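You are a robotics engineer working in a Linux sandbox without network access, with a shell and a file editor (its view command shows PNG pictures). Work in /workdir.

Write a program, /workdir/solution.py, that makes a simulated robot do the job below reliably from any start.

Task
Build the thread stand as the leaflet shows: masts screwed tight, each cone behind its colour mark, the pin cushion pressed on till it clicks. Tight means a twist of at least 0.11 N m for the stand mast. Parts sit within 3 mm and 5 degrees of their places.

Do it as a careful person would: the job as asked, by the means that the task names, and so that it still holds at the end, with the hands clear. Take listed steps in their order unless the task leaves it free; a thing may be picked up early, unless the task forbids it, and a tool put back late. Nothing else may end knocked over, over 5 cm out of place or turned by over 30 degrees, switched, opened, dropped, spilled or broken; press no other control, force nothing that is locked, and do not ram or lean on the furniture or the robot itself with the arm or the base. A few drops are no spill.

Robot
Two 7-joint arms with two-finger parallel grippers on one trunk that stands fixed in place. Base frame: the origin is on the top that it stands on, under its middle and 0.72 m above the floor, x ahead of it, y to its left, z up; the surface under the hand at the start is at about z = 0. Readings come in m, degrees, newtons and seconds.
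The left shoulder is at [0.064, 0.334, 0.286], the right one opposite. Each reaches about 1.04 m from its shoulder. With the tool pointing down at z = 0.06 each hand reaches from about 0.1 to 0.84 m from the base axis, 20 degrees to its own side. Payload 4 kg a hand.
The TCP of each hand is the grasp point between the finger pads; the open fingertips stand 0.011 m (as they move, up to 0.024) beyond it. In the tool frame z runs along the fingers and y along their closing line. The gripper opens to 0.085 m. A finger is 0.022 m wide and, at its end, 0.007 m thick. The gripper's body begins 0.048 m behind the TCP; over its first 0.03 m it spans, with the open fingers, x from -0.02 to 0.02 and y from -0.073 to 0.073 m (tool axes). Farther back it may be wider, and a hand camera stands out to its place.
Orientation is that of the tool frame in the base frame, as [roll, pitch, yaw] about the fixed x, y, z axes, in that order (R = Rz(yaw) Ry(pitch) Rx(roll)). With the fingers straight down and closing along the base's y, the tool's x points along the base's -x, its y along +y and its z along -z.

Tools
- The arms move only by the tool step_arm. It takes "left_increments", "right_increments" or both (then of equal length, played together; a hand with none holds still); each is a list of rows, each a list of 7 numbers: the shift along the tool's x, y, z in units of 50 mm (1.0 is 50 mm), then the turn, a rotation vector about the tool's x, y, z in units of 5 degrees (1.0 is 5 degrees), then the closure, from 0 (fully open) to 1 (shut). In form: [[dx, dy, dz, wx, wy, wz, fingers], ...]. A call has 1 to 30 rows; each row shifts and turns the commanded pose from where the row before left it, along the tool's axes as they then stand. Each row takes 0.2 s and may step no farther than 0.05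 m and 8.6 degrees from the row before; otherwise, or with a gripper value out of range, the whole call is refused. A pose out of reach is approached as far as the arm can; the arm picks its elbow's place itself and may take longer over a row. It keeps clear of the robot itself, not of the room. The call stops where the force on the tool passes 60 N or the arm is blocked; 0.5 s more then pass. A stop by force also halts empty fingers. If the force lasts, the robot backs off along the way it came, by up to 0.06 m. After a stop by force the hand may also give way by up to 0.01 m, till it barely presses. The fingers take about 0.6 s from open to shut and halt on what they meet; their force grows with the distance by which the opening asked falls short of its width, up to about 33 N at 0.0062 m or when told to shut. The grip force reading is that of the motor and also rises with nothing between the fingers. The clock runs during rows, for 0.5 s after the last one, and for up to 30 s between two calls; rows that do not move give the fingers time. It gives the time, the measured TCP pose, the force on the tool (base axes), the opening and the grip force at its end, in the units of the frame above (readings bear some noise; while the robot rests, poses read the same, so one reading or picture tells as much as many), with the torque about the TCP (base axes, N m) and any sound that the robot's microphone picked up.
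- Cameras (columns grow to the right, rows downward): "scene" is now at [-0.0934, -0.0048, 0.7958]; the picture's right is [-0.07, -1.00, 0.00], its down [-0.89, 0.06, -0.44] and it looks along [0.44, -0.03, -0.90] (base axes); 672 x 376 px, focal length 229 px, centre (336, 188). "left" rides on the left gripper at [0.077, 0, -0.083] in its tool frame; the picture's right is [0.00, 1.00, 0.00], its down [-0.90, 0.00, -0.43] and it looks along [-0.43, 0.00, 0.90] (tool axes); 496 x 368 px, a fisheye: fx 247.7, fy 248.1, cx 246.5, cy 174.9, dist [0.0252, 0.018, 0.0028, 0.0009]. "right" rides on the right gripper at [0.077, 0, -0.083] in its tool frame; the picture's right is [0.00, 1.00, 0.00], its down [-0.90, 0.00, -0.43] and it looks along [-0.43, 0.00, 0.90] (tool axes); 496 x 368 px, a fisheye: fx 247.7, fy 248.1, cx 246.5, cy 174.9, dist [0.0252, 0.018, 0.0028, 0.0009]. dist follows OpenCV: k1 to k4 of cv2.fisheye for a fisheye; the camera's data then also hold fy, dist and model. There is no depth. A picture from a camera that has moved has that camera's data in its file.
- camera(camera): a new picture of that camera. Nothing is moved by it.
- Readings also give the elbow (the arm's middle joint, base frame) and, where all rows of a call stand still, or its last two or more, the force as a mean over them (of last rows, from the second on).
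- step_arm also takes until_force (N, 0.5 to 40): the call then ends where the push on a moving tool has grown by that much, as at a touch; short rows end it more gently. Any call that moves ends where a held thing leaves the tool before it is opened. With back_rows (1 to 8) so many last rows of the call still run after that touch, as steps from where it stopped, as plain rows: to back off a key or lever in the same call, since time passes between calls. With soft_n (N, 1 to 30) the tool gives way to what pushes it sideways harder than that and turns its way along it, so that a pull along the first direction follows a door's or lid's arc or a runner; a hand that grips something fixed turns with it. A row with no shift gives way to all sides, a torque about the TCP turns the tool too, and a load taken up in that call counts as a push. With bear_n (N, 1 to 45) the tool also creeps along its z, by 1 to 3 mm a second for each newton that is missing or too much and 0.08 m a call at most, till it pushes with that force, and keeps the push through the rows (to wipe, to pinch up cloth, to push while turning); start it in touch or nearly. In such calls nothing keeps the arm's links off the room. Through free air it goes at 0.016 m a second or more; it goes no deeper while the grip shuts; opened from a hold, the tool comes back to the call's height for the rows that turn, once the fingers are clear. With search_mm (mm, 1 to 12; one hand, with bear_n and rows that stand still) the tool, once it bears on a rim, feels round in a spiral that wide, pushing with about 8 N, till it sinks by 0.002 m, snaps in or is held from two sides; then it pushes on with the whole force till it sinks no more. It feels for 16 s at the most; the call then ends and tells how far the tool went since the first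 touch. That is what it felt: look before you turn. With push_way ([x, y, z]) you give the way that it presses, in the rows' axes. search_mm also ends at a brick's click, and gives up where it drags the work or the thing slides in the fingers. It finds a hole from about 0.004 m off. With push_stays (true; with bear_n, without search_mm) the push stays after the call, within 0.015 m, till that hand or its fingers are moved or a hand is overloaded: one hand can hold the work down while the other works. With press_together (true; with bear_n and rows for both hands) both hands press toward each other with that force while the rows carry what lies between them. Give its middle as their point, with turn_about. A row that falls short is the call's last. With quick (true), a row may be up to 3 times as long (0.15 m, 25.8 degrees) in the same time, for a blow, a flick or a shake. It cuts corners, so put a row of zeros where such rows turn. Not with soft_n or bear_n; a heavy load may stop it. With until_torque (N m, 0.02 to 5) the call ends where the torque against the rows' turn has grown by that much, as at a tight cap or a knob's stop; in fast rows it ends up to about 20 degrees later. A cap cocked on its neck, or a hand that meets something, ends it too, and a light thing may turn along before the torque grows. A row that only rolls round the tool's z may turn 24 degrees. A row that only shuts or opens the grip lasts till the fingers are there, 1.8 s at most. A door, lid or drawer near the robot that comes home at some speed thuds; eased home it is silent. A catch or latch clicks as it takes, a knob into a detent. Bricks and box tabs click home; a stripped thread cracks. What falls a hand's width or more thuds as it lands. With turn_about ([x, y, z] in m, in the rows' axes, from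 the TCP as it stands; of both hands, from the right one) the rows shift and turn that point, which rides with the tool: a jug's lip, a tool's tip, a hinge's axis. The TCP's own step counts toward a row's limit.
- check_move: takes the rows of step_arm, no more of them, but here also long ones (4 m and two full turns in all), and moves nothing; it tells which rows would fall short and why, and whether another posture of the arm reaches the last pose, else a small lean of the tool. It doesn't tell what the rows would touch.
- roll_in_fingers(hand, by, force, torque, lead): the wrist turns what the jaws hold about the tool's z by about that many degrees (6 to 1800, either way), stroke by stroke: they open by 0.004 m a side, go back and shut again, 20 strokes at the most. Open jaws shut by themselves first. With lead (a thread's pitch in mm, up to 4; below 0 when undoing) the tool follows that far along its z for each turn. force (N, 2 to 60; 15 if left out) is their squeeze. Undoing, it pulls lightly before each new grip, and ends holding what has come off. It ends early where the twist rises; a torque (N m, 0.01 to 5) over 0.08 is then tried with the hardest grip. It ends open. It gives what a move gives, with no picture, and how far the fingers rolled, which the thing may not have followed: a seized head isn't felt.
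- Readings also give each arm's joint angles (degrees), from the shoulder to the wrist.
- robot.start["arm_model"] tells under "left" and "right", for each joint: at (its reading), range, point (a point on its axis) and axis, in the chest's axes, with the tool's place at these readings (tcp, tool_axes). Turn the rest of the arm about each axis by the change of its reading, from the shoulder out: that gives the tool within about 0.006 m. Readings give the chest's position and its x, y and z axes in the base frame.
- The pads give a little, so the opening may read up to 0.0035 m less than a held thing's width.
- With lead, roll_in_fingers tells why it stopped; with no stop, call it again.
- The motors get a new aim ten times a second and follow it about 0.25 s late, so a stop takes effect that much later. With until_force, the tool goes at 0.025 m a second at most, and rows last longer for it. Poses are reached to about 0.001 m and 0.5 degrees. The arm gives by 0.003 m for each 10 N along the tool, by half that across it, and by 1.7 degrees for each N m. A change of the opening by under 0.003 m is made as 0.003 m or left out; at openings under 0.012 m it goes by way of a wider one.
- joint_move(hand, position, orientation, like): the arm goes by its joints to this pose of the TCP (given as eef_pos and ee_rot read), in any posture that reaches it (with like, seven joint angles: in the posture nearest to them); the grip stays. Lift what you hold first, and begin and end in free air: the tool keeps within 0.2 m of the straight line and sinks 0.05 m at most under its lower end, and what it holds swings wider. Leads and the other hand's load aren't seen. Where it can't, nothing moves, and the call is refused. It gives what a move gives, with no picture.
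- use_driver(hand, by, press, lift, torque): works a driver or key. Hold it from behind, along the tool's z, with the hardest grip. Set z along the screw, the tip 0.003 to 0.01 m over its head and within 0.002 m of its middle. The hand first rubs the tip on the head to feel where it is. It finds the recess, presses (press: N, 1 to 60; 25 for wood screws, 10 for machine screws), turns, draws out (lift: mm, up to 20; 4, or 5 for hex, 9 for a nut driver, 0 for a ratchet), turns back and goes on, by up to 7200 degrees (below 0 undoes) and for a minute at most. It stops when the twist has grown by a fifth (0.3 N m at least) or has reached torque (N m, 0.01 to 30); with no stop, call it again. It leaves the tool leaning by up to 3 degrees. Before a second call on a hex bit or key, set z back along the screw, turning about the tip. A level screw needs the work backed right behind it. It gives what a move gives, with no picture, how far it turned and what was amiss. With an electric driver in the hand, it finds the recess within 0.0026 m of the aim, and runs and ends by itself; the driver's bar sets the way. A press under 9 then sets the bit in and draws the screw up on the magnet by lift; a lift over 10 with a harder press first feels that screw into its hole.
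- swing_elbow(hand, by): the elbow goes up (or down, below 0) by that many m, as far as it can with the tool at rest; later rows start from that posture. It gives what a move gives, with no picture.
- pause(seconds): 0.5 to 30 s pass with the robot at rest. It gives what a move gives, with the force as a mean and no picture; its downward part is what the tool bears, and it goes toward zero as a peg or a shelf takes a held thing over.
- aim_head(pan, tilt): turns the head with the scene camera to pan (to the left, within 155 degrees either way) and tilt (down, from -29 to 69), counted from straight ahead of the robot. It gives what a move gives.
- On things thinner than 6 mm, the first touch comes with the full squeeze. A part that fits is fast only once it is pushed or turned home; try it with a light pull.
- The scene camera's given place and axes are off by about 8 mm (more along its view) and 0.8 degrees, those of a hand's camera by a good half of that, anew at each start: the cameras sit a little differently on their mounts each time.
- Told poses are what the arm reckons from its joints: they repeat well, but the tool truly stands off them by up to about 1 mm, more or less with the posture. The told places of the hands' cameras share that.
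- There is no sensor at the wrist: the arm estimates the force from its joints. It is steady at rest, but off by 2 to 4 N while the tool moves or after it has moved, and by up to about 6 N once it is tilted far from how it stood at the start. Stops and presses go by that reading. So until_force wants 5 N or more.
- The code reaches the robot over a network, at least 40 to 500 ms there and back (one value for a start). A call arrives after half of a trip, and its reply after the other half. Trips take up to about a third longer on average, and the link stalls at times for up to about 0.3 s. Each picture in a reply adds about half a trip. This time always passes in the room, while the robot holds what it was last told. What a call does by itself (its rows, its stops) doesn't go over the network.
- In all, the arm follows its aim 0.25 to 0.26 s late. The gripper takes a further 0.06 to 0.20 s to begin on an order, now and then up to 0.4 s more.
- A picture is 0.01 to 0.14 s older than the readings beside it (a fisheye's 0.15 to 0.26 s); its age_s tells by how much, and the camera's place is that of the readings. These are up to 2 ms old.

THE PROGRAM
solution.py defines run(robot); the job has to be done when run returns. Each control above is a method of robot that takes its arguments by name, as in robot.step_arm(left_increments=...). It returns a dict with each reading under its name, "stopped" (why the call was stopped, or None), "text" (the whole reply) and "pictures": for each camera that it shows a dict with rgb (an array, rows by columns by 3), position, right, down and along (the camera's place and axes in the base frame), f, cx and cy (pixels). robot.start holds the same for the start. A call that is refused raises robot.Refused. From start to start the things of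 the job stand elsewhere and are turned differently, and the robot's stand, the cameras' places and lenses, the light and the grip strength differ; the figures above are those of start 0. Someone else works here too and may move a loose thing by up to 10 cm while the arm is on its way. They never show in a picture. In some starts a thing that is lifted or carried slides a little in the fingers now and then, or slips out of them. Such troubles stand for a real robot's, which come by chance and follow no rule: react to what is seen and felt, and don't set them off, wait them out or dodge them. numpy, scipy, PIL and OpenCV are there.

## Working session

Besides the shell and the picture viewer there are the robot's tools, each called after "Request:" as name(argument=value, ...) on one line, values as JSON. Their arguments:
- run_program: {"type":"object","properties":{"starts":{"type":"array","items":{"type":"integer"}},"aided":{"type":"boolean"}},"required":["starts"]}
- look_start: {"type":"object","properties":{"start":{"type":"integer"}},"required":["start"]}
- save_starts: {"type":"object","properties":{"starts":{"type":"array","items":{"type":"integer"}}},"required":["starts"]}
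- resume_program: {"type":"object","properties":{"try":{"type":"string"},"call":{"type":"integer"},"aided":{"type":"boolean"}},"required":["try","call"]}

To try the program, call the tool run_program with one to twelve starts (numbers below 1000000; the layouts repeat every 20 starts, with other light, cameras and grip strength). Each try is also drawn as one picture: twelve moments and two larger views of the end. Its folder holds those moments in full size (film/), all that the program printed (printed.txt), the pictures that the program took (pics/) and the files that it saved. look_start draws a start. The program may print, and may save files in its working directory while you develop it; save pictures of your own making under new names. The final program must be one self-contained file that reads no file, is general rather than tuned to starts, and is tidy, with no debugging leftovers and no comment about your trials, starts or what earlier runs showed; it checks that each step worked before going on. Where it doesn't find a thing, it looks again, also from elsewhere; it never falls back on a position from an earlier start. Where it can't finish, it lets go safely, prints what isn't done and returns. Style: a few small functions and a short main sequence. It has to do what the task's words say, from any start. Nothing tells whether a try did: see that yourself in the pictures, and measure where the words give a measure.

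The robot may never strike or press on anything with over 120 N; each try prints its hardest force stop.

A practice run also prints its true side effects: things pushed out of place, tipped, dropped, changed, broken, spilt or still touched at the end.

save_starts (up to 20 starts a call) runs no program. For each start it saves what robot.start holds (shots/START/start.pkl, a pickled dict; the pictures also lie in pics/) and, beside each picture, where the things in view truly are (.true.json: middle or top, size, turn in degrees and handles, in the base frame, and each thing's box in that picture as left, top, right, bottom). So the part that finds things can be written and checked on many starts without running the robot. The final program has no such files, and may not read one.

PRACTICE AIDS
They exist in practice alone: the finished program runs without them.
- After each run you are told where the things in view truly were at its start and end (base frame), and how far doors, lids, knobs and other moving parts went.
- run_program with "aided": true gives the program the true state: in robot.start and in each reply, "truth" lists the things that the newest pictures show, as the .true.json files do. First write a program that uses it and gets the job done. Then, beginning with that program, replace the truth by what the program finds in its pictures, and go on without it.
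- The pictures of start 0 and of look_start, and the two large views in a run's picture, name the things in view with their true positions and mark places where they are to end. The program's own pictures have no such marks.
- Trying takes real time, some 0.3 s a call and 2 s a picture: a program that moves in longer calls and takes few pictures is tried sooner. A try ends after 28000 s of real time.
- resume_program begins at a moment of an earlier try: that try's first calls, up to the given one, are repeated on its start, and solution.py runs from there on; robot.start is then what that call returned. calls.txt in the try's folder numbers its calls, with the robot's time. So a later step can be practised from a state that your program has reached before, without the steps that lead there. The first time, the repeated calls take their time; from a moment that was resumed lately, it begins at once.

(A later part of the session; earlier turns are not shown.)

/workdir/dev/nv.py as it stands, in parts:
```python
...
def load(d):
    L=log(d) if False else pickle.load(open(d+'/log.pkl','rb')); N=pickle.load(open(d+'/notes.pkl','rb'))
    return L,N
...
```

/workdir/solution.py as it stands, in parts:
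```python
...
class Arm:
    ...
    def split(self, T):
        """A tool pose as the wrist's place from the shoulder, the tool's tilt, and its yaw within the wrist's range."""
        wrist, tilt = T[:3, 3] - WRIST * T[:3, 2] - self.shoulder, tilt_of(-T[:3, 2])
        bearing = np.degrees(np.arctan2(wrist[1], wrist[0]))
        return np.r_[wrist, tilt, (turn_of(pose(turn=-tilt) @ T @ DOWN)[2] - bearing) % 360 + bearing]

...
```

```bash
cd /workdir && md5sum solution.py && cat dev/endcheck.py && python3 dev/endcheck.py <<'E'
100: thread stand base middle [0.275, -0.197, 0.018], turned -177.0 degrees; cone holder middle [0.24, -0.199, 0.036], turned -172.0 degrees; twist cone middle [0.384, -0.192, 0.058], turned -147.0 degrees; cone holder middle [0.167, -0.203, 0.036], turned 23.0 degrees; twist cone middle [0.311, -0.195, 0.058], turned -145.0 degrees; cone holder middle [0.311, -0.195, 0.036], turned -39.0 degrees; twist cone middle [0.239, -0.199, 0.058], turned 103.0 degrees; cone holder middle [0.384, -0.192, 0.036], turned -148.0 degrees; twist cone middle [0.167, -0.203, 0.058], turned 133.0 degrees; thread guide bar middle [0.279, -0.258, 0.148], turned -177.0 degrees; thimble middle [0.201, -0.144, 0.032], turned 146.0 degrees; stand mast middle [0.159, -0.263, 0.089], turned -137.0 degrees; stand mast middle [0.398, -0.251, 0.089], turned 103.0 degrees; pin cushion middle [0.344, -0.135, 0.035], turned 164.0 degrees
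103: thread stand base middle [0.258, -0.092, 0.018], turned -162.0 degrees; cone holder middle [0.223, -0.103, 0.036], turned 158.0 degrees; twist cone middle [0.361, -0.059, 0.058], turned -132.0 degrees; cone holder middle [0.292, -0.08, 0.036], turned -23.0 degrees; twist cone middle [0.291, -0.08, 0.058], turned 178.0 degrees; cone holder middle [0.361, -0.058, 0.036], turned -153.0 degrees; twist cone middle [0.223, -0.103, 0.058], turned 108.0 degrees; cone holder middle [0.155, -0.125, 0.036], turned 140.0 degrees; twist cone middle [0.156, -0.126, 0.058], turned 138.0 degrees; thread guide bar middle [0.278, -0.148, 0.148], turned 18.0 degrees; thimble middle [0.172, -0.06, 0.032], turned -55.0 degrees; stand mast middle [0.163, -0.187, 0.089], turned 148.0 degrees; stand mast middle [0.391, -0.111, 0.089], turned 118.0 degrees; pin cushion middle [0.308, -0.014, 0.035], turned -125.0 degrees
104: thread stand base middle [0.185, -0.036, 0.018], turned -84.0 degrees; cone holder middle [0.181, 0.0, 0.036], turned -85.0 degrees; twist cone middle [0.173, 0.072, 0.058], turned -74.0 degrees; cone holder middle [0.196, -0.143, 0.036], turned 62.0 degrees; twist cone middle [0.181, 0.0, 0.058], turned -114.0 degrees; cone holder middle [0.188, -0.072, 0.036], turned -30.0 degrees; twist cone middle [0.188, -0.071, 0.058], turned 176.0 degrees; cone holder middle [0.172, 0.072, 0.036], turned -140.0 degrees; twist cone middle [0.196, -0.144, 0.058], turned -144.0 degrees; thread guide bar middle [0.244, -0.029, 0.148], turned -84.0 degrees; thimble middle [0.135, -0.114, 0.032], turned 111.0 degrees; stand mast middle [0.257, -0.148, 0.089], turned 87.0 degrees; stand mast middle [0.232, 0.09, 0.089], turned 66.0 degrees; pin cushion middle [0.119, 0.03, 0.035], turned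 39.0 degrees
109: thread stand base middle [0.332, 0.012, 0.018], turned -172.0 degrees; cone holder middle [0.296, 0.008, 0.036], turned -21.0 degrees; twist cone middle [0.438, 0.027, 0.058], turned -123.0 degrees; cone holder middle [0.439, 0.027, 0.036], turned 168.0 degrees; twist cone middle [0.369, 0.018, 0.058], turned 168.0 degrees; cone holder middle [0.368, 0.018, 0.036], turned 125.0 degrees; twist cone middle [0.296, 0.007, 0.058], turned 98.0 degrees; cone holder middle [0.226, -0.002, 0.036], turned 57.0 degrees; twist cone middle [0.227, -0.001, 0.058], turned 128.0 degrees; thread guide bar middle [0.34, -0.046, 0.148], turned 8.0 degrees; thimble middle [0.253, 0.061, 0.032], turned 67.0 degrees; stand mast middle [0.459, -0.031, 0.089], turned 118.0 degrees; stand mast middle [0.221, -0.063, 0.089], turned 139.0 degrees; pin cushion middle [0.395, 0.08, 0.035], turned 167.0 degrees
111: thread stand base middle [0.336, -0.017, 0.018], turned -86.0 degrees; cone holder middle [0.338, -0.053, 0.036], turned -42.0 degrees; twist cone middle [0.328, 0.091, 0.058], turned -66.0 degrees; cone holder middle [0.328, 0.091, 0.036], turned 148.0 degrees; twist cone middle [0.333, 0.02, 0.058], turned 82.0 degrees; cone holder middle [0.333, 0.019, 0.036], turned 134.0 degrees; twist cone middle [0.338, -0.053, 0.058], turned 175.0 degrees; cone holder middle [0.344, -0.124, 0.036], turned 18.0 degrees; twist cone middle [0.344, -0.125, 0.058], turned -145.0 degrees; thread guide bar middle [0.397, -0.013, 0.148], turned 94.0 degrees; thimble middle [0.283, -0.092, 0.032], turned 160.0 degrees; stand mast middle [0.387, 0.107, 0.089], turned 124.0 degrees; stand mast middle [0.404, -0.132, 0.089], turned 105.0 degrees; pin cushion middle [0.273, 0.051, 0.035], turned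 -116.0 degrees
E
```

```text
0a2606718c08ebe39411c6189e3e6998  solution.py
import numpy as np,sys
# base x,y,yaw; then parts
def check(name,base,parts):
    x,y,a=base; a=np.radians(a); Rm=np.array([[np.cos(a),np.sin(a)],[-np.sin(a),np.cos(a)]])
    seats={'h':[(s,0,36) for s in(-108,-36,36,108)],'c':[(s,0,58) for s in(-108,-36,36,108)],'b':[(0,60,148)],'t':[(72,-58,32)],'p':[(-72,-58,35)],'m':[(-120,60,89),(120,60,89)]}
    w={}
    for k,p in parts:
        q=np.r_[Rm@(np.array(p[:2])-(x,y)),p[2]]*1000
        w[k]=max(w.get(k,0),min(np.linalg.norm(q-s) for s in seats[k]))
    print(name,len(parts),{k:round(float(v),1) for k,v in w.items()})
if __name__=='__main__':
    import re
    for line in sys.stdin:
        if not line.strip(): continue
        name,t=line.split(':',1); K={'cone holder':'h','twist cone':'c','thread guide bar':'b','thimble':'t','pin cushion':'p','stand mast':'m'}
        it=re.findall(r'([a-z ]+) middle \[([^\]]+)\], turned (-?[\d.]+)',t); it=[(n.strip(),[float(v) for v in p.split(',')],float(a)) for n,p,a in it]
        b=[i for i in it if i[0]=='thread stand base'][0]; m=[i[1] for i in it if i[0]=='stand mast']
        a=np.degrees(np.arctan2(m[0][1]-m[1][1],m[0][0]-m[1][0])); a=b[2]+(a-b[2]+90)%180-90
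        check(name,(*b[1][:2],a),[(K[n],p) for n,p,_ in it if n in K])
100 13 {'h': 1.2, 'c': 1.2, 'b': 1.5, 't': 1.5, 'm': 0.8, 'p': 0.5}
103 13 {'h': 1.3, 'c': 1.3, 'b': 1.4, 't': 0.7, 'm': 0.2, 'p': 0.2}
104 13 {'h': 1.8, 'c': 1.1, 'b': 1.0, 't': 0.4, 'm': 1.1, 'p': 0.9}
109 13 {'h': 1.2, 'c': 2.5, 'b': 1.5, 't': 1.1, 'm': 0.5, 'p': 1.1}
111 13 {'h': 0.8, 'c': 1.2, 'b': 1.2, 't': 1.0, 'm': 0.6, 'p': 0.3}
```

View /workdir/runs/029_start104/film.png

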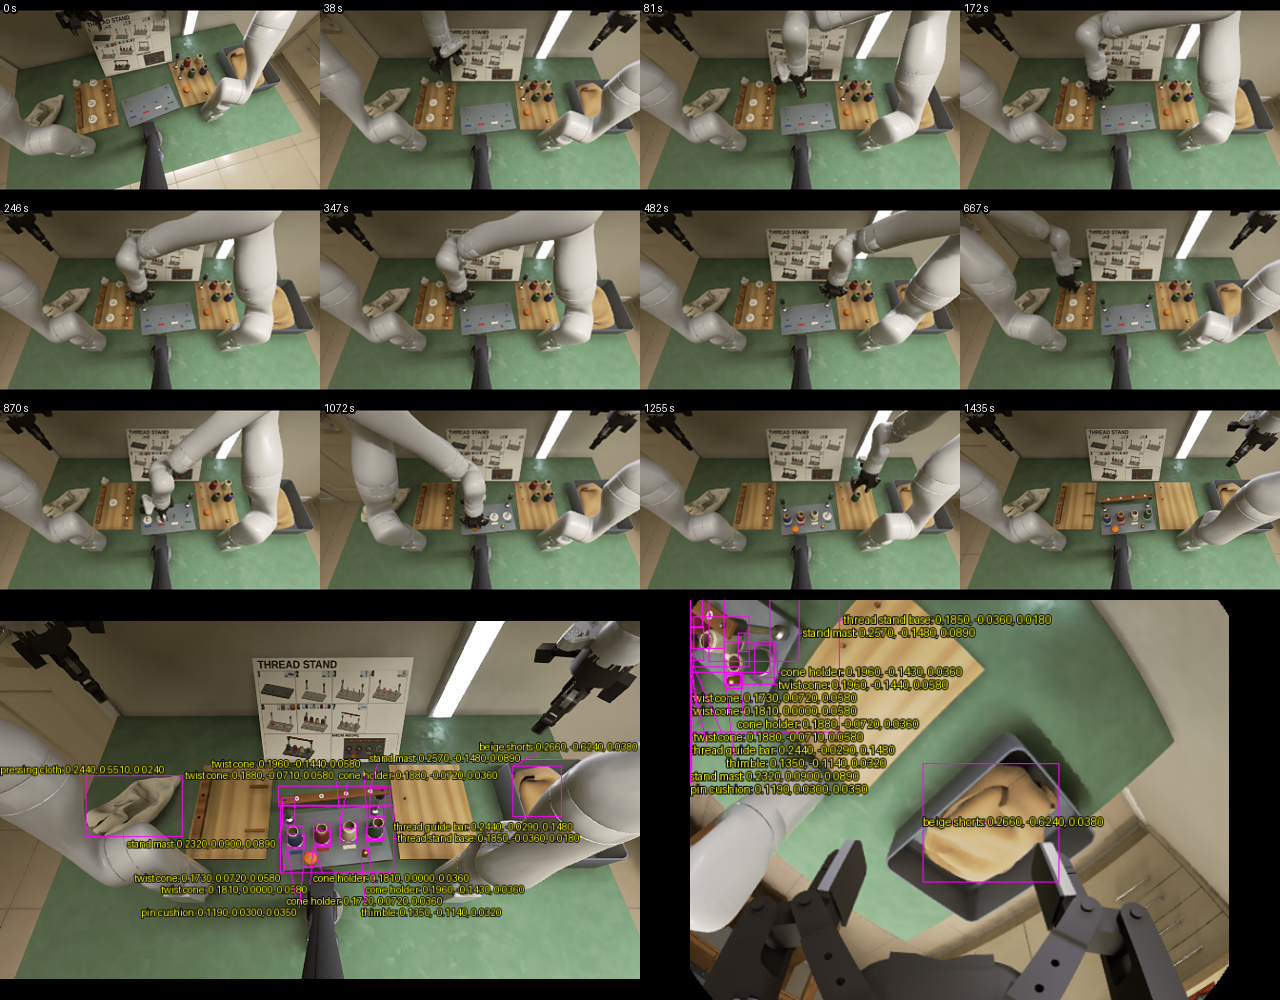

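Request:
run_program(starts=[113,115,116,118,119])

```text
start 113: the program ran to its end; ended at 1316 s after 552 calls; force stops 0; side effects: none; picture: runs/030_start113/film.png
truly, at the start (base frame, m): thread stand base middle [0.258, -0.031, 0.018], turned -138.0 degrees; spindle middle [0.214, 0.351, 0.038], turned 88.0 degrees; cone holder middle [0.164, 0.363, 0.023], turned 1.0 degrees; twist cone middle [0.355, -0.39, 0.041], turned 90.0 degrees; spindle middle [0.284, 0.349, 0.038], turned 88.0 degrees; cone holder middle [0.196, 0.251, 0.024], turned -151.0 degrees; twist cone middle [0.435, -0.315, 0.041], turned 90.0 degrees; spindle middle [0.354, 0.346, 0.038], turned 88.0 degrees; cone holder middle [0.363, 0.261, 0.024], turned -20.0 degrees; twist cone middle [0.435, -0.39, 0.041], turned 90.0 degrees; spindle middle [0.424, 0.343, 0.038], turned 88.0 degrees; cone holder middle [0.477, 0.256, 0.021], turned -118.0 degrees; twist cone middle [0.355, -0.315, 0.041], turned 90.0 degrees; thread guide bar middle [0.313, 0.189, 0.019], turned -2.0 degrees; thimble middle [0.208, -0.335, 0.02], turned -25.0 degrees; stand mast middle [0.435, -0.245, 0.077], turned 90.0 degrees
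truly, at the end (base frame, m): thread stand base middle [0.257, -0.031, 0.018], turned -138.0 degrees; cone holder middle [0.177, -0.103, 0.036], turned -55.0 degrees; twist cone middle [0.337, 0.042, 0.058], turned -108.0 degrees; cone holder middle [0.338, 0.041, 0.036], turned 82.0 degrees; twist cone middle [0.284, -0.006, 0.058], turned -158.0 degrees; cone holder middle [0.284, -0.006, 0.036], turned -89.0 degrees; twist cone middle [0.232, -0.054, 0.058], turned 132.0 degrees; cone holder middle [0.231, -0.055, 0.036], turned 143.0 degrees; twist cone middle [0.178, -0.103, 0.058], turned 162.0 degrees; thread guide bar middle [0.297, -0.077, 0.148], turned 42.0 degrees; thimble middle [0.165, -0.035, 0.032], turned 16.0 degrees; stand mast middle [0.387, 0.004, 0.089], turned 122.0 degrees; stand mast middle [0.208, -0.156, 0.089], turned 112.0 degrees; pin cushion middle [0.272, 0.06, 0.035], turned -158.0 degrees; pressing cloth middle [0.294, 0.551, 0.024], its own corners [[0.284, 0.53, 0.017], [0.22, 0.655, 0.011], [0.257, 0.638, 0.03], [0.432, 0.448, 0.001]], 28% lying open; beige shorts middle [0.316, -0.624, 0.038], its own corners (two of the hem, then the upper outer ends) [[0.326, -0.578, 0.005], [0.196, -0.587, 0.005], [0.198, -0.692, 0.01], [0.346, -0.717, 0.006]], the middle of its top edge [0.24, -0.644, 0.005], 18% lying open
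In place: mast
In place: mast
In place: spindle
In place: spindle
In place: spindle
In place: spindle
In place: cone holder
In place: cone holder
In place: cone holder
In place: cone holder
In place: thimble
In place: pin cushion
In place: blue cone
In place: red cone
In place: cream cone
In place: green cone
In place: guide bar
The thread stand is built.

start 115: the program ran to its end; ended at 1185 s after 538 calls; force stops 0; side effects: none; picture: runs/030_start115/film.png
truly, at the start (base frame, m): thread stand base middle [0.357, -0.026, 0.018], turned -79.0 degrees; spindle middle [0.22, 0.345, 0.038], turned 90.0 degrees; cone holder middle [0.184, 0.296, 0.024], turned 80.0 degrees; twist cone middle [0.355, -0.39, 0.041], turned 90.0 degrees; spindle middle [0.29, 0.345, 0.038], turned 90.0 degrees; cone holder middle [0.31, 0.27, 0.024], turned -14.0 degrees; twist cone middle [0.435, -0.315, 0.041], turned 90.0 degrees; spindle middle [0.36, 0.345, 0.038], turned 90.0 degrees; cone holder middle [0.382, 0.28, 0.024], turned -109.0 degrees; twist cone middle [0.435, -0.39, 0.041], turned 90.0 degrees; spindle middle [0.43, 0.345, 0.038], turned 90.0 degrees; cone holder middle [0.481, 0.272, 0.023], turned 1.0 degrees; twist cone middle [0.361, -0.301, 0.041], turned 84.0 degrees; thread guide bar middle [0.325, 0.187, 0.019], turned 0.0 degrees; thimble middle [0.275, -0.346, 0.02], turned 84.0 degrees; stand mast middle [0.435, -0.245, 0.077], turned 90.0 degrees
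truly, at the end (base frame, m): thread stand base middle [0.357, -0.026, 0.018], turned -79.0 degrees; cone holder middle [0.364, -0.061, 0.036], turned 152.0 degrees; twist cone middle [0.337, 0.08, 0.058], turned -70.0 degrees; cone holder middle [0.351, 0.01, 0.036], turned -64.0 degrees; twist cone middle [0.351, 0.01, 0.058], turned 101.0 degrees; cone holder middle [0.338, 0.08, 0.036], turned 151.0 degrees; twist cone middle [0.364, -0.061, 0.058], turned -180.0 degrees; cone holder middle [0.377, -0.132, 0.036], turned 81.0 degrees; twist cone middle [0.377, -0.133, 0.058], turned 155.0 degrees; thread guide bar middle [0.416, -0.014, 0.148], turned -79.0 degrees; thimble middle [0.313, -0.107, 0.032], turned 104.0 degrees; stand mast middle [0.394, 0.103, 0.089], turned 131.0 degrees; stand mast middle [0.438, -0.133, 0.089], turned 91.0 degrees; pin cushion middle [0.287, 0.034, 0.035], turned -119.0 degrees; pressing cloth middle [0.294, 0.551, 0.024], its own corners [[0.284, 0.53, 0.017], [0.22, 0.655, 0.011], [0.257, 0.638, 0.03], [0.432, 0.448, 0.001]], 28% lying open; beige shorts middle [0.316, -0.624, 0.038], its own corners (two of the hem, then the upper outer ends) [[0.326, -0.578, 0.005], [0.196, -0.587, 0.005], [0.198, -0.692, 0.01], [0.346, -0.717, 0.006]], the middle of its top edge [0.24, -0.644, 0.005], 18% lying open
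In place: mast
In place: mast
In place: spindle
In place: spindle
In place: spindle
In place: spindle
In place: cone holder
In place: cone holder
In place: cone holder
In place: cone holder
In place: thimble
In place: pin cushion
In place: blue cone
In place: red cone
In place: cream cone
In place: green cone
In place: guide bar
The thread stand is built.

start 116: the program ran to its end; ended at 1336 s after 554 calls; force stops 0; side effects: none; picture: runs/030_start116/film.png
truly, at the start (base frame, m): thread stand base middle [0.19, 0.029, 0.018], turned -87.0 degrees; spindle middle [0.17, 0.395, 0.038], turned 90.0 degrees; cone holder middle [0.161, 0.322, 0.024], turned 90.0 degrees; twist cone middle [0.3, -0.333, 0.041], turned 90.0 degrees; spindle middle [0.24, 0.395, 0.038], turned 90.0 degrees; cone holder middle [0.237, 0.322, 0.024], turned 90.0 degrees; twist cone middle [0.379, -0.258, 0.041], turned 90.0 degrees; spindle middle [0.31, 0.395, 0.038], turned 90.0 degrees; cone holder middle [0.311, 0.302, 0.024], turned 179.0 degrees; twist cone middle [0.38, -0.333, 0.041], turned 90.0 degrees; spindle middle [0.38, 0.395, 0.038], turned 90.0 degrees; cone holder middle [0.415, 0.296, 0.024], turned 108.0 degrees; twist cone middle [0.299, -0.258, 0.041], turned 90.0 degrees; thread guide bar middle [0.275, 0.237, 0.019], turned 0.0 degrees; thimble middle [0.158, -0.357, 0.02], turned 71.0 degrees; stand mast middle [0.379, -0.188, 0.077], turned 90.0 degrees
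truly, at the end (base frame, m): thread stand base middle [0.191, 0.029, 0.018], turned -87.0 degrees; cone holder middle [0.184, 0.138, 0.036], turned -88.0 degrees; twist cone middle [0.183, 0.138, 0.058], turned -57.0 degrees; cone holder middle [0.196, -0.078, 0.036], turned -36.0 degrees; twist cone middle [0.19, 0.067, 0.058], turned -104.0 degrees; cone holder middle [0.193, -0.006, 0.036], turned 108.0 degrees; twist cone middle [0.192, -0.006, 0.058], turned 163.0 degrees; cone holder middle [0.189, 0.066, 0.036], turned -41.0 degrees; twist cone middle [0.195, -0.077, 0.058], turned -167.0 degrees; thread guide bar middle [0.251, 0.031, 0.148], turned -87.0 degrees; thimble middle [0.137, -0.047, 0.032], turned 104.0 degrees; stand mast middle [0.257, -0.087, 0.089], turned 133.0 degrees; stand mast middle [0.245, 0.152, 0.089], turned 122.0 degrees; pin cushion middle [0.129, 0.098, 0.035], turned 76.0 degrees; beige shorts middle [0.266, -0.574, 0.038], its own corners (two of the hem, then the upper outer ends) [[0.276, -0.528, 0.005], [0.146, -0.537, 0.005], [0.148, -0.642, 0.01], [0.296, -0.667, 0.006]], the middle of its top edge [0.19, -0.594, 0.005], 18% lying open; work basket middle [0.245, -0.58, 0.045], turned 0.0 degrees
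In place: mast
In place: mast
In place: spindle
In place: spindle
In place: spindle
In place: spindle
In place: cone holder
In place: cone holder
In place: cone holder
In place: cone holder
In place: thimble
In place: pin cushion
In place: blue cone
In place: red cone
In place: cream cone
In place: green cone
In place: guide bar
The thread stand is built.

start 118: the program ran to its end; ended at 1329 s after 595 calls; force stops 0; side effects: none; picture: runs/030_start118/film.png
truly, at the start (base frame, m): thread stand base middle [0.289, -0.111, 0.018], turned -26.0 degrees; spindle middle [0.22, 0.245, 0.038], turned 90.0 degrees; cone holder middle [0.261, 0.193, 0.024], turned 137.0 degrees; twist cone middle [0.342, -0.481, 0.041], turned 88.0 degrees; spindle middle [0.29, 0.245, 0.038], turned 90.0 degrees; cone holder middle [0.472, 0.242, 0.024], turned 88.0 degrees; twist cone middle [0.424, -0.409, 0.041], turned 88.0 degrees; spindle middle [0.36, 0.245, 0.038], turned 90.0 degrees; cone holder middle [0.184, 0.201, 0.024], turned 174.0 degrees; twist cone middle [0.422, -0.484, 0.041], turned 88.0 degrees; spindle middle [0.43, 0.245, 0.038], turned 90.0 degrees; cone holder middle [0.373, 0.143, 0.024], turned -81.0 degrees; twist cone middle [0.344, -0.406, 0.041], turned 88.0 degrees; thread guide bar middle [0.325, 0.087, 0.019], turned 0.0 degrees; thimble middle [0.283, -0.44, 0.02], turned 163.0 degrees; stand mast middle [0.427, -0.339, 0.077], turned 88.0 degrees
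truly, at the end (base frame, m): thread stand base middle [0.29, -0.111, 0.018], turned -26.0 degrees; cone holder middle [0.193, -0.063, 0.036], turned 161.0 degrees; twist cone middle [0.192, -0.062, 0.058], turned 72.0 degrees; cone holder middle [0.388, -0.157, 0.036], turned -28.0 degrees; twist cone middle [0.258, -0.095, 0.058], turned 11.0 degrees; cone holder middle [0.258, -0.094, 0.036], turned 117.0 degrees; twist cone middle [0.322, -0.127, 0.058], turned 102.0 degrees; cone holder middle [0.322, -0.126, 0.036], turned -76.0 degrees; twist cone middle [0.387, -0.158, 0.058], turned 72.0 degrees; thread guide bar middle [0.317, -0.057, 0.148], turned -26.0 degrees; thimble middle [0.329, -0.194, 0.032], turned 168.0 degrees; stand mast middle [0.424, -0.109, 0.089], turned 122.0 degrees; stand mast middle [0.208, -0.004, 0.089], turned 102.0 degrees; pin cushion middle [0.199, -0.131, 0.035], turned -169.0 degrees; cone board middle [0.315, -0.41, 0.01], turned -92.0 degrees; pressing cloth middle [0.294, 0.451, 0.024], its own corners [[0.284, 0.43, 0.017], [0.22, 0.555, 0.011], [0.257, 0.538, 0.03], [0.432, 0.348, 0.001]], 28% lying open
In place: mast
In place: mast
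In place: spindle
In place: spindle
In place: spindle
In place: spindle
In place: cone holder
In place: cone holder
In place: cone holder
In place: cone holder
In place: thimble
Trouble: the pin cushion is not where it was seen
In place: pin cushion
In place: blue cone
In place: red cone
In place: cream cone
In place: green cone
In place: guide bar
The thread stand is built.

start 119: the program ran to its end; ended at 2003 s after 821 calls; force stops 0; side effects: none; picture: runs/030_start119/film.png
truly, at the start (base frame, m): thread stand base middle [0.359, -0.039, 0.018], turned 94.0 degrees; spindle middle [0.2, 0.346, 0.038], turned 89.0 degrees; cone holder middle [0.191, 0.274, 0.024], turned 89.0 degrees; twist cone middle [0.355, -0.39, 0.041], turned 90.0 degrees; spindle middle [0.27, 0.346, 0.038], turned 89.0 degrees; cone holder middle [0.267, 0.273, 0.024], turned 89.0 degrees; twist cone middle [0.435, -0.315, 0.041], turned 90.0 degrees; spindle middle [0.34, 0.345, 0.038], turned 89.0 degrees; cone holder middle [0.356, 0.291, 0.024], turned 58.0 degrees; twist cone middle [0.435, -0.39, 0.041], turned 90.0 degrees; spindle middle [0.41, 0.344, 0.038], turned 89.0 degrees; cone holder middle [0.466, 0.291, 0.022], turned 49.0 degrees; twist cone middle [0.355, -0.315, 0.041], turned 90.0 degrees; thread guide bar middle [0.303, 0.187, 0.019], turned -1.0 degrees; thimble middle [0.25, -0.328, 0.02], turned 62.0 degrees; stand mast middle [0.435, -0.245, 0.077], turned 90.0 degrees
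truly, at the end (base frame, m): thread stand base middle [0.357, -0.039, 0.018], turned 93.0 degrees; cone holder middle [0.355, -0.003, 0.036], turned -135.0 degrees; twist cone middle [0.364, -0.147, 0.058], turned 163.0 degrees; cone holder middle [0.36, -0.074, 0.036], turned -179.0 degrees; twist cone middle [0.36, -0.075, 0.058], turned -96.0 degrees; cone holder middle [0.365, -0.146, 0.036], turned -151.0 degrees; twist cone middle [0.356, -0.002, 0.058], turned 174.0 degrees; cone holder middle [0.351, 0.069, 0.036], turned -17.0 degrees; twist cone middle [0.351, 0.07, 0.058], turned 33.0 degrees; thread guide bar middle [0.298, -0.042, 0.148], turned -87.0 degrees; thimble middle [0.411, 0.035, 0.032], turned 147.0 degrees; stand mast middle [0.304, -0.162, 0.089], turned 103.0 degrees; stand mast middle [0.29, 0.077, 0.089], turned 163.0 degrees; pin cushion middle [0.419, -0.107, 0.035], turned 38.0 degrees; pressing cloth middle [0.294, 0.551, 0.024], its own corners [[0.284, 0.53, 0.017], [0.22, 0.655, 0.011], [0.257, 0.638, 0.03], [0.432, 0.448, 0.001]], 28% lying open; beige shorts middle [0.316, -0.624, 0.038], its own corners (two of the hem, then the upper outer ends) [[0.326, -0.578, 0.005], [0.196, -0.587, 0.005], [0.198, -0.692, 0.01], [0.346, -0.717, 0.006]], the middle of its top edge [0.24, -0.644, 0.005], 18% lying open
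In place: mast
In place: mast
In place: spindle
In place: spindle
Trouble: the spindle has slipped out of the fingers
In place: spindle
In place: spindle
Trouble: the cone holder has slipped out of the fingers
In place: cone holder
In place: cone holder
Trouble: the cone holder does not go on its seat
In place: cone holder
In place: cone holder
In place: thimble
In place: pin cushion
In place: blue cone
In place: red cone
In place: cream cone
In place: green cone
In place: guide bar
The thread stand is built.
```

```bash
cd /workdir && md5sum solution.py runs/029_start100/solution.py runs/030_start119/solution.py && python3 dev/endcheck.py <<'E'
113: thread stand base middle [0.257, -0.031, 0.018], turned -138.0 degrees; cone holder middle [0.177, -0.103, 0.036], turned -55.0 degrees; twist cone middle [0.337, 0.042, 0.058], turned -108.0 degrees; cone holder middle [0.338, 0.041, 0.036], turned 82.0 degrees; twist cone middle [0.284, -0.006, 0.058], turned -158.0 degrees; cone holder middle [0.284, -0.006, 0.036], turned -89.0 degrees; twist cone middle [0.232, -0.054, 0.058], turned 132.0 degrees; cone holder middle [0.231, -0.055, 0.036], turned 143.0 degrees; twist cone middle [0.178, -0.103, 0.058], turned 162.0 degrees; thread guide bar middle [0.297, -0.077, 0.148], turned 42.0 degrees; thimble middle [0.165, -0.035, 0.032], turned 16.0 degrees; stand mast middle [0.387, 0.004, 0.089], turned 122.0 degrees; stand mast middle [0.208, -0.156, 0.089], turned 112.0 degrees; pin cushion middle [0.272, 0.06, 0.035], turned -158.0 degrees
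115: thread stand base middle [0.357, -0.026, 0.018], turned -79.0 degrees; cone holder middle [0.364, -0.061, 0.036], turned 152.0 degrees; twist cone middle [0.337, 0.08, 0.058], turned -70.0 degrees; cone holder middle [0.351, 0.01, 0.036], turned -64.0 degrees; twist cone middle [0.351, 0.01, 0.058], turned 101.0 degrees; cone holder middle [0.338, 0.08, 0.036], turned 151.0 degrees; twist cone middle [0.364, -0.061, 0.058], turned -180.0 degrees; cone holder middle [0.377, -0.132, 0.036], turned 81.0 degrees; twist cone middle [0.377, -0.133, 0.058], turned 155.0 degrees; thread guide bar middle [0.416, -0.014, 0.148], turned -79.0 degrees; thimble middle [0.313, -0.107, 0.032], turned 104.0 degrees; stand mast middle [0.394, 0.103, 0.089], turned 131.0 degrees; stand mast middle [0.438, -0.133, 0.089], turned 91.0 degrees; pin cushion middle [0.287, 0.034, 0.035], turned -119.0 degrees
116: thread stand base middle [0.191, 0.029, 0.018], turned -87.0 degrees; cone holder middle [0.184, 0.138, 0.036], turned -88.0 degrees; twist cone middle [0.183, 0.138, 0.058], turned -57.0 degrees; cone holder middle [0.196, -0.078, 0.036], turned -36.0 degrees; twist cone middle [0.19, 0.067, 0.058], turned -104.0 degrees; cone holder middle [0.193, -0.006, 0.036], turned 108.0 degrees; twist cone middle [0.192, -0.006, 0.058], turned 163.0 degrees; cone holder middle [0.189, 0.066, 0.036], turned -41.0 degrees; twist cone middle [0.195, -0.077, 0.058], turned -167.0 degrees; thread guide bar middle [0.251, 0.031, 0.148], turned -87.0 degrees; thimble middle [0.137, -0.047, 0.032], turned 104.0 degrees; stand mast middle [0.257, -0.087, 0.089], turned 133.0 degrees; stand mast middle [0.245, 0.152, 0.089], turned 122.0 degrees; pin cushion middle [0.129, 0.098, 0.035], turned 76.0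 degrees
118: thread stand base middle [0.29, -0.111, 0.018], turned -26.0 degrees; cone holder middle [0.193, -0.063, 0.036], turned 161.0 degrees; twist cone middle [0.192, -0.062, 0.058], turned 72.0 degrees; cone holder middle [0.388, -0.157, 0.036], turned -28.0 degrees; twist cone middle [0.258, -0.095, 0.058], turned 11.0 degrees; cone holder middle [0.258, -0.094, 0.036], turned 117.0 degrees; twist cone middle [0.322, -0.127, 0.058], turned 102.0 degrees; cone holder middle [0.322, -0.126, 0.036], turned -76.0 degrees; twist cone middle [0.387, -0.158, 0.058], turned 72.0 degrees; thread guide bar middle [0.317, -0.057, 0.148], turned -26.0 degrees; thimble middle [0.329, -0.194, 0.032], turned 168.0 degrees; stand mast middle [0.424, -0.109, 0.089], turned 122.0 degrees; stand mast middle [0.208, -0.004, 0.089], turned 102.0 degrees; pin cushion middle [0.199, -0.131, 0.035], turned -169.0 degrees
119: thread stand base middle [0.357, -0.039, 0.018], turned 93.0 degrees; cone holder middle [0.355, -0.003, 0.036], turned -135.0 degrees; twist cone middle [0.364, -0.147, 0.058], turned 163.0 degrees; cone holder middle [0.36, -0.074, 0.036], turned -179.0 degrees; twist cone middle [0.36, -0.075, 0.058], turned -96.0 degrees; cone holder middle [0.365, -0.146, 0.036], turned -151.0 degrees; twist cone middle [0.356, -0.002, 0.058], turned 174.0 degrees; cone holder middle [0.351, 0.069, 0.036], turned -17.0 degrees; twist cone middle [0.351, 0.07, 0.058], turned 33.0 degrees; thread guide bar middle [0.298, -0.042, 0.148], turned -87.0 degrees; thimble middle [0.411, 0.035, 0.032], turned 147.0 degrees; stand mast middle [0.304, -0.162, 0.089], turned 103.0 degrees; stand mast middle [0.29, 0.077, 0.089], turned 163.0 degrees; pin cushion middle [0.419, -0.107, 0.035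], turned 38.0 degrees
E
cat > /tmp/ends.py <<'E'
import cv2,glob,numpy as np,os
ims=[]
for d in sorted(glob.glob('/workdir/runs/029_*')+glob.glob('/workdir/runs/030_*')):
    f=sorted(glob.glob(d+'/pics/*_right.png'),key=lambda f:int(os.path.basename(f).split('_')[0]))[-10:-6]
    g=[x for x in sorted(glob.glob(d+'/pics/*_left.png'),key=lambda f:int(os.path.basename(f).split('_')[0]))[-10:-6]]
    best=None
    for x in f+g:
        im=cv2.imread(x); b,gr,r=[im[...,k].astype(int) for k in range(3)]
        import json; p=json.load(open(x[:-4]+'.json'))
        n,lab,st,_=cv2.connectedComponentsWithStats(np.uint8((r>1.9*gr)&(r>1.7*b)&(r>60)&(b>0.7*gr)))
        s=sorted(st[1:,4])[-2] if n>2 else 0
        if best is None or s>best[0]: best=(s,im)
    im=best[1][::-1,::-1].copy(); cv2.putText(im,d.split('start')[1],(5,22),0,0.7,(0,255,255),2); ims.append(im)
ims+=[ims[0]*0]*2
cv2.imwrite('/tmp/s.png',np.vstack([np.hstack(ims[i:i+4]) for i in (0,4,8)]))
E
python3 /tmp/ends.py
```

```text
0a2606718c08ebe39411c6189e3e6998  solution.py
0a2606718c08ebe39411c6189e3e6998  runs/029_start100/solution.py
0a2606718c08ebe39411c6189e3e6998  runs/030_start119/solution.py
113 13 {'h': 1.0, 'c': 2.1, 'b': 1.3, 't': 0.8, 'm': 0.6, 'p': 0.2}
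115 13 {'h': 0.9, 'c': 0.9, 'b': 1.0, 't': 0.4, 'm': 0.0, 'p': 0.3}
116 13 {'h': 1.9, 'c': 2.8, 'b': 1.0, 't': 1.2, 'm': 0.8, 'p': 0.5}
118 13 {'h': 1.5, 'c': 2.0, 'b': 0.8, 't': 0.8, 'm': 0.7, 'p': 1.1}
119 13 {'h': 1.9, 'c': 1.5, 'b': 1.0, 't': 1.3, 'm': 0.3, 'p': 0.5}
```

View /tmp/s.png

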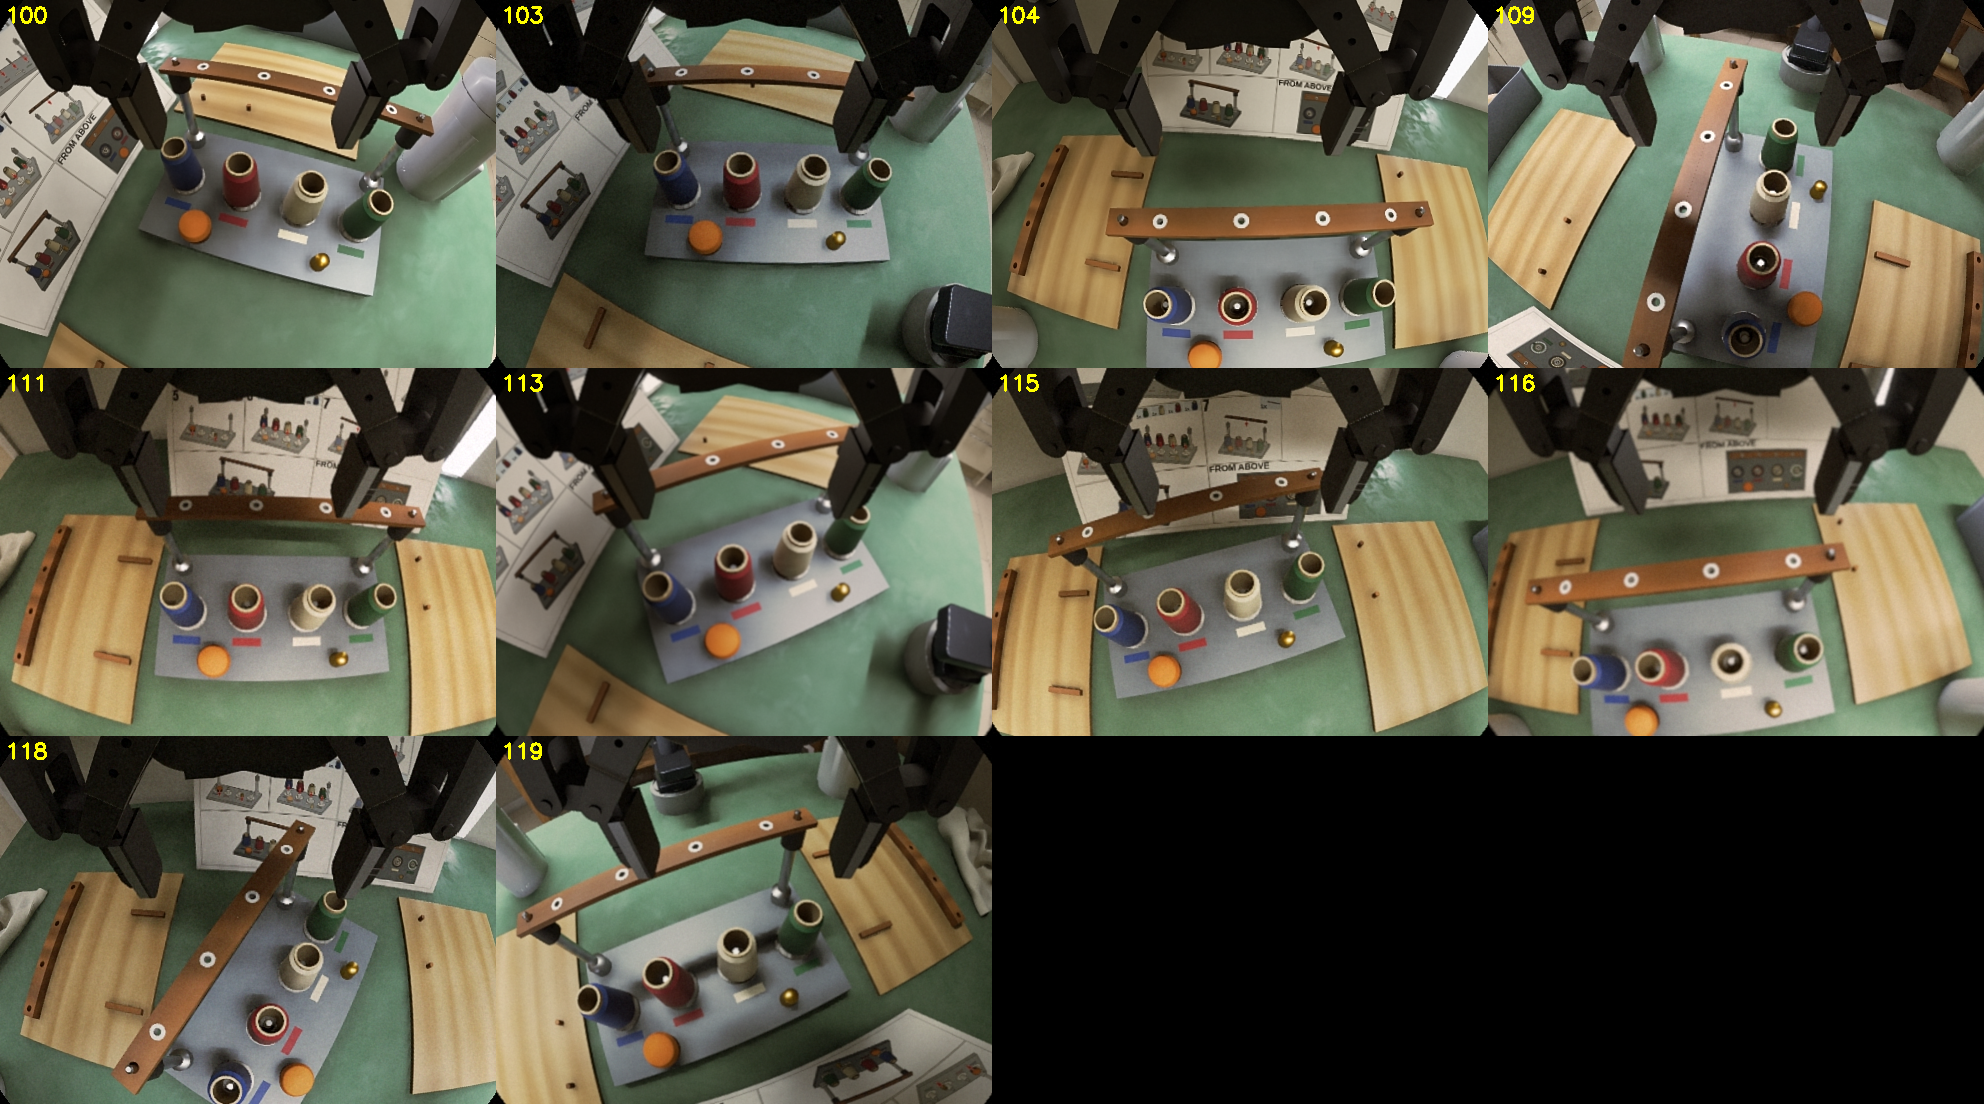

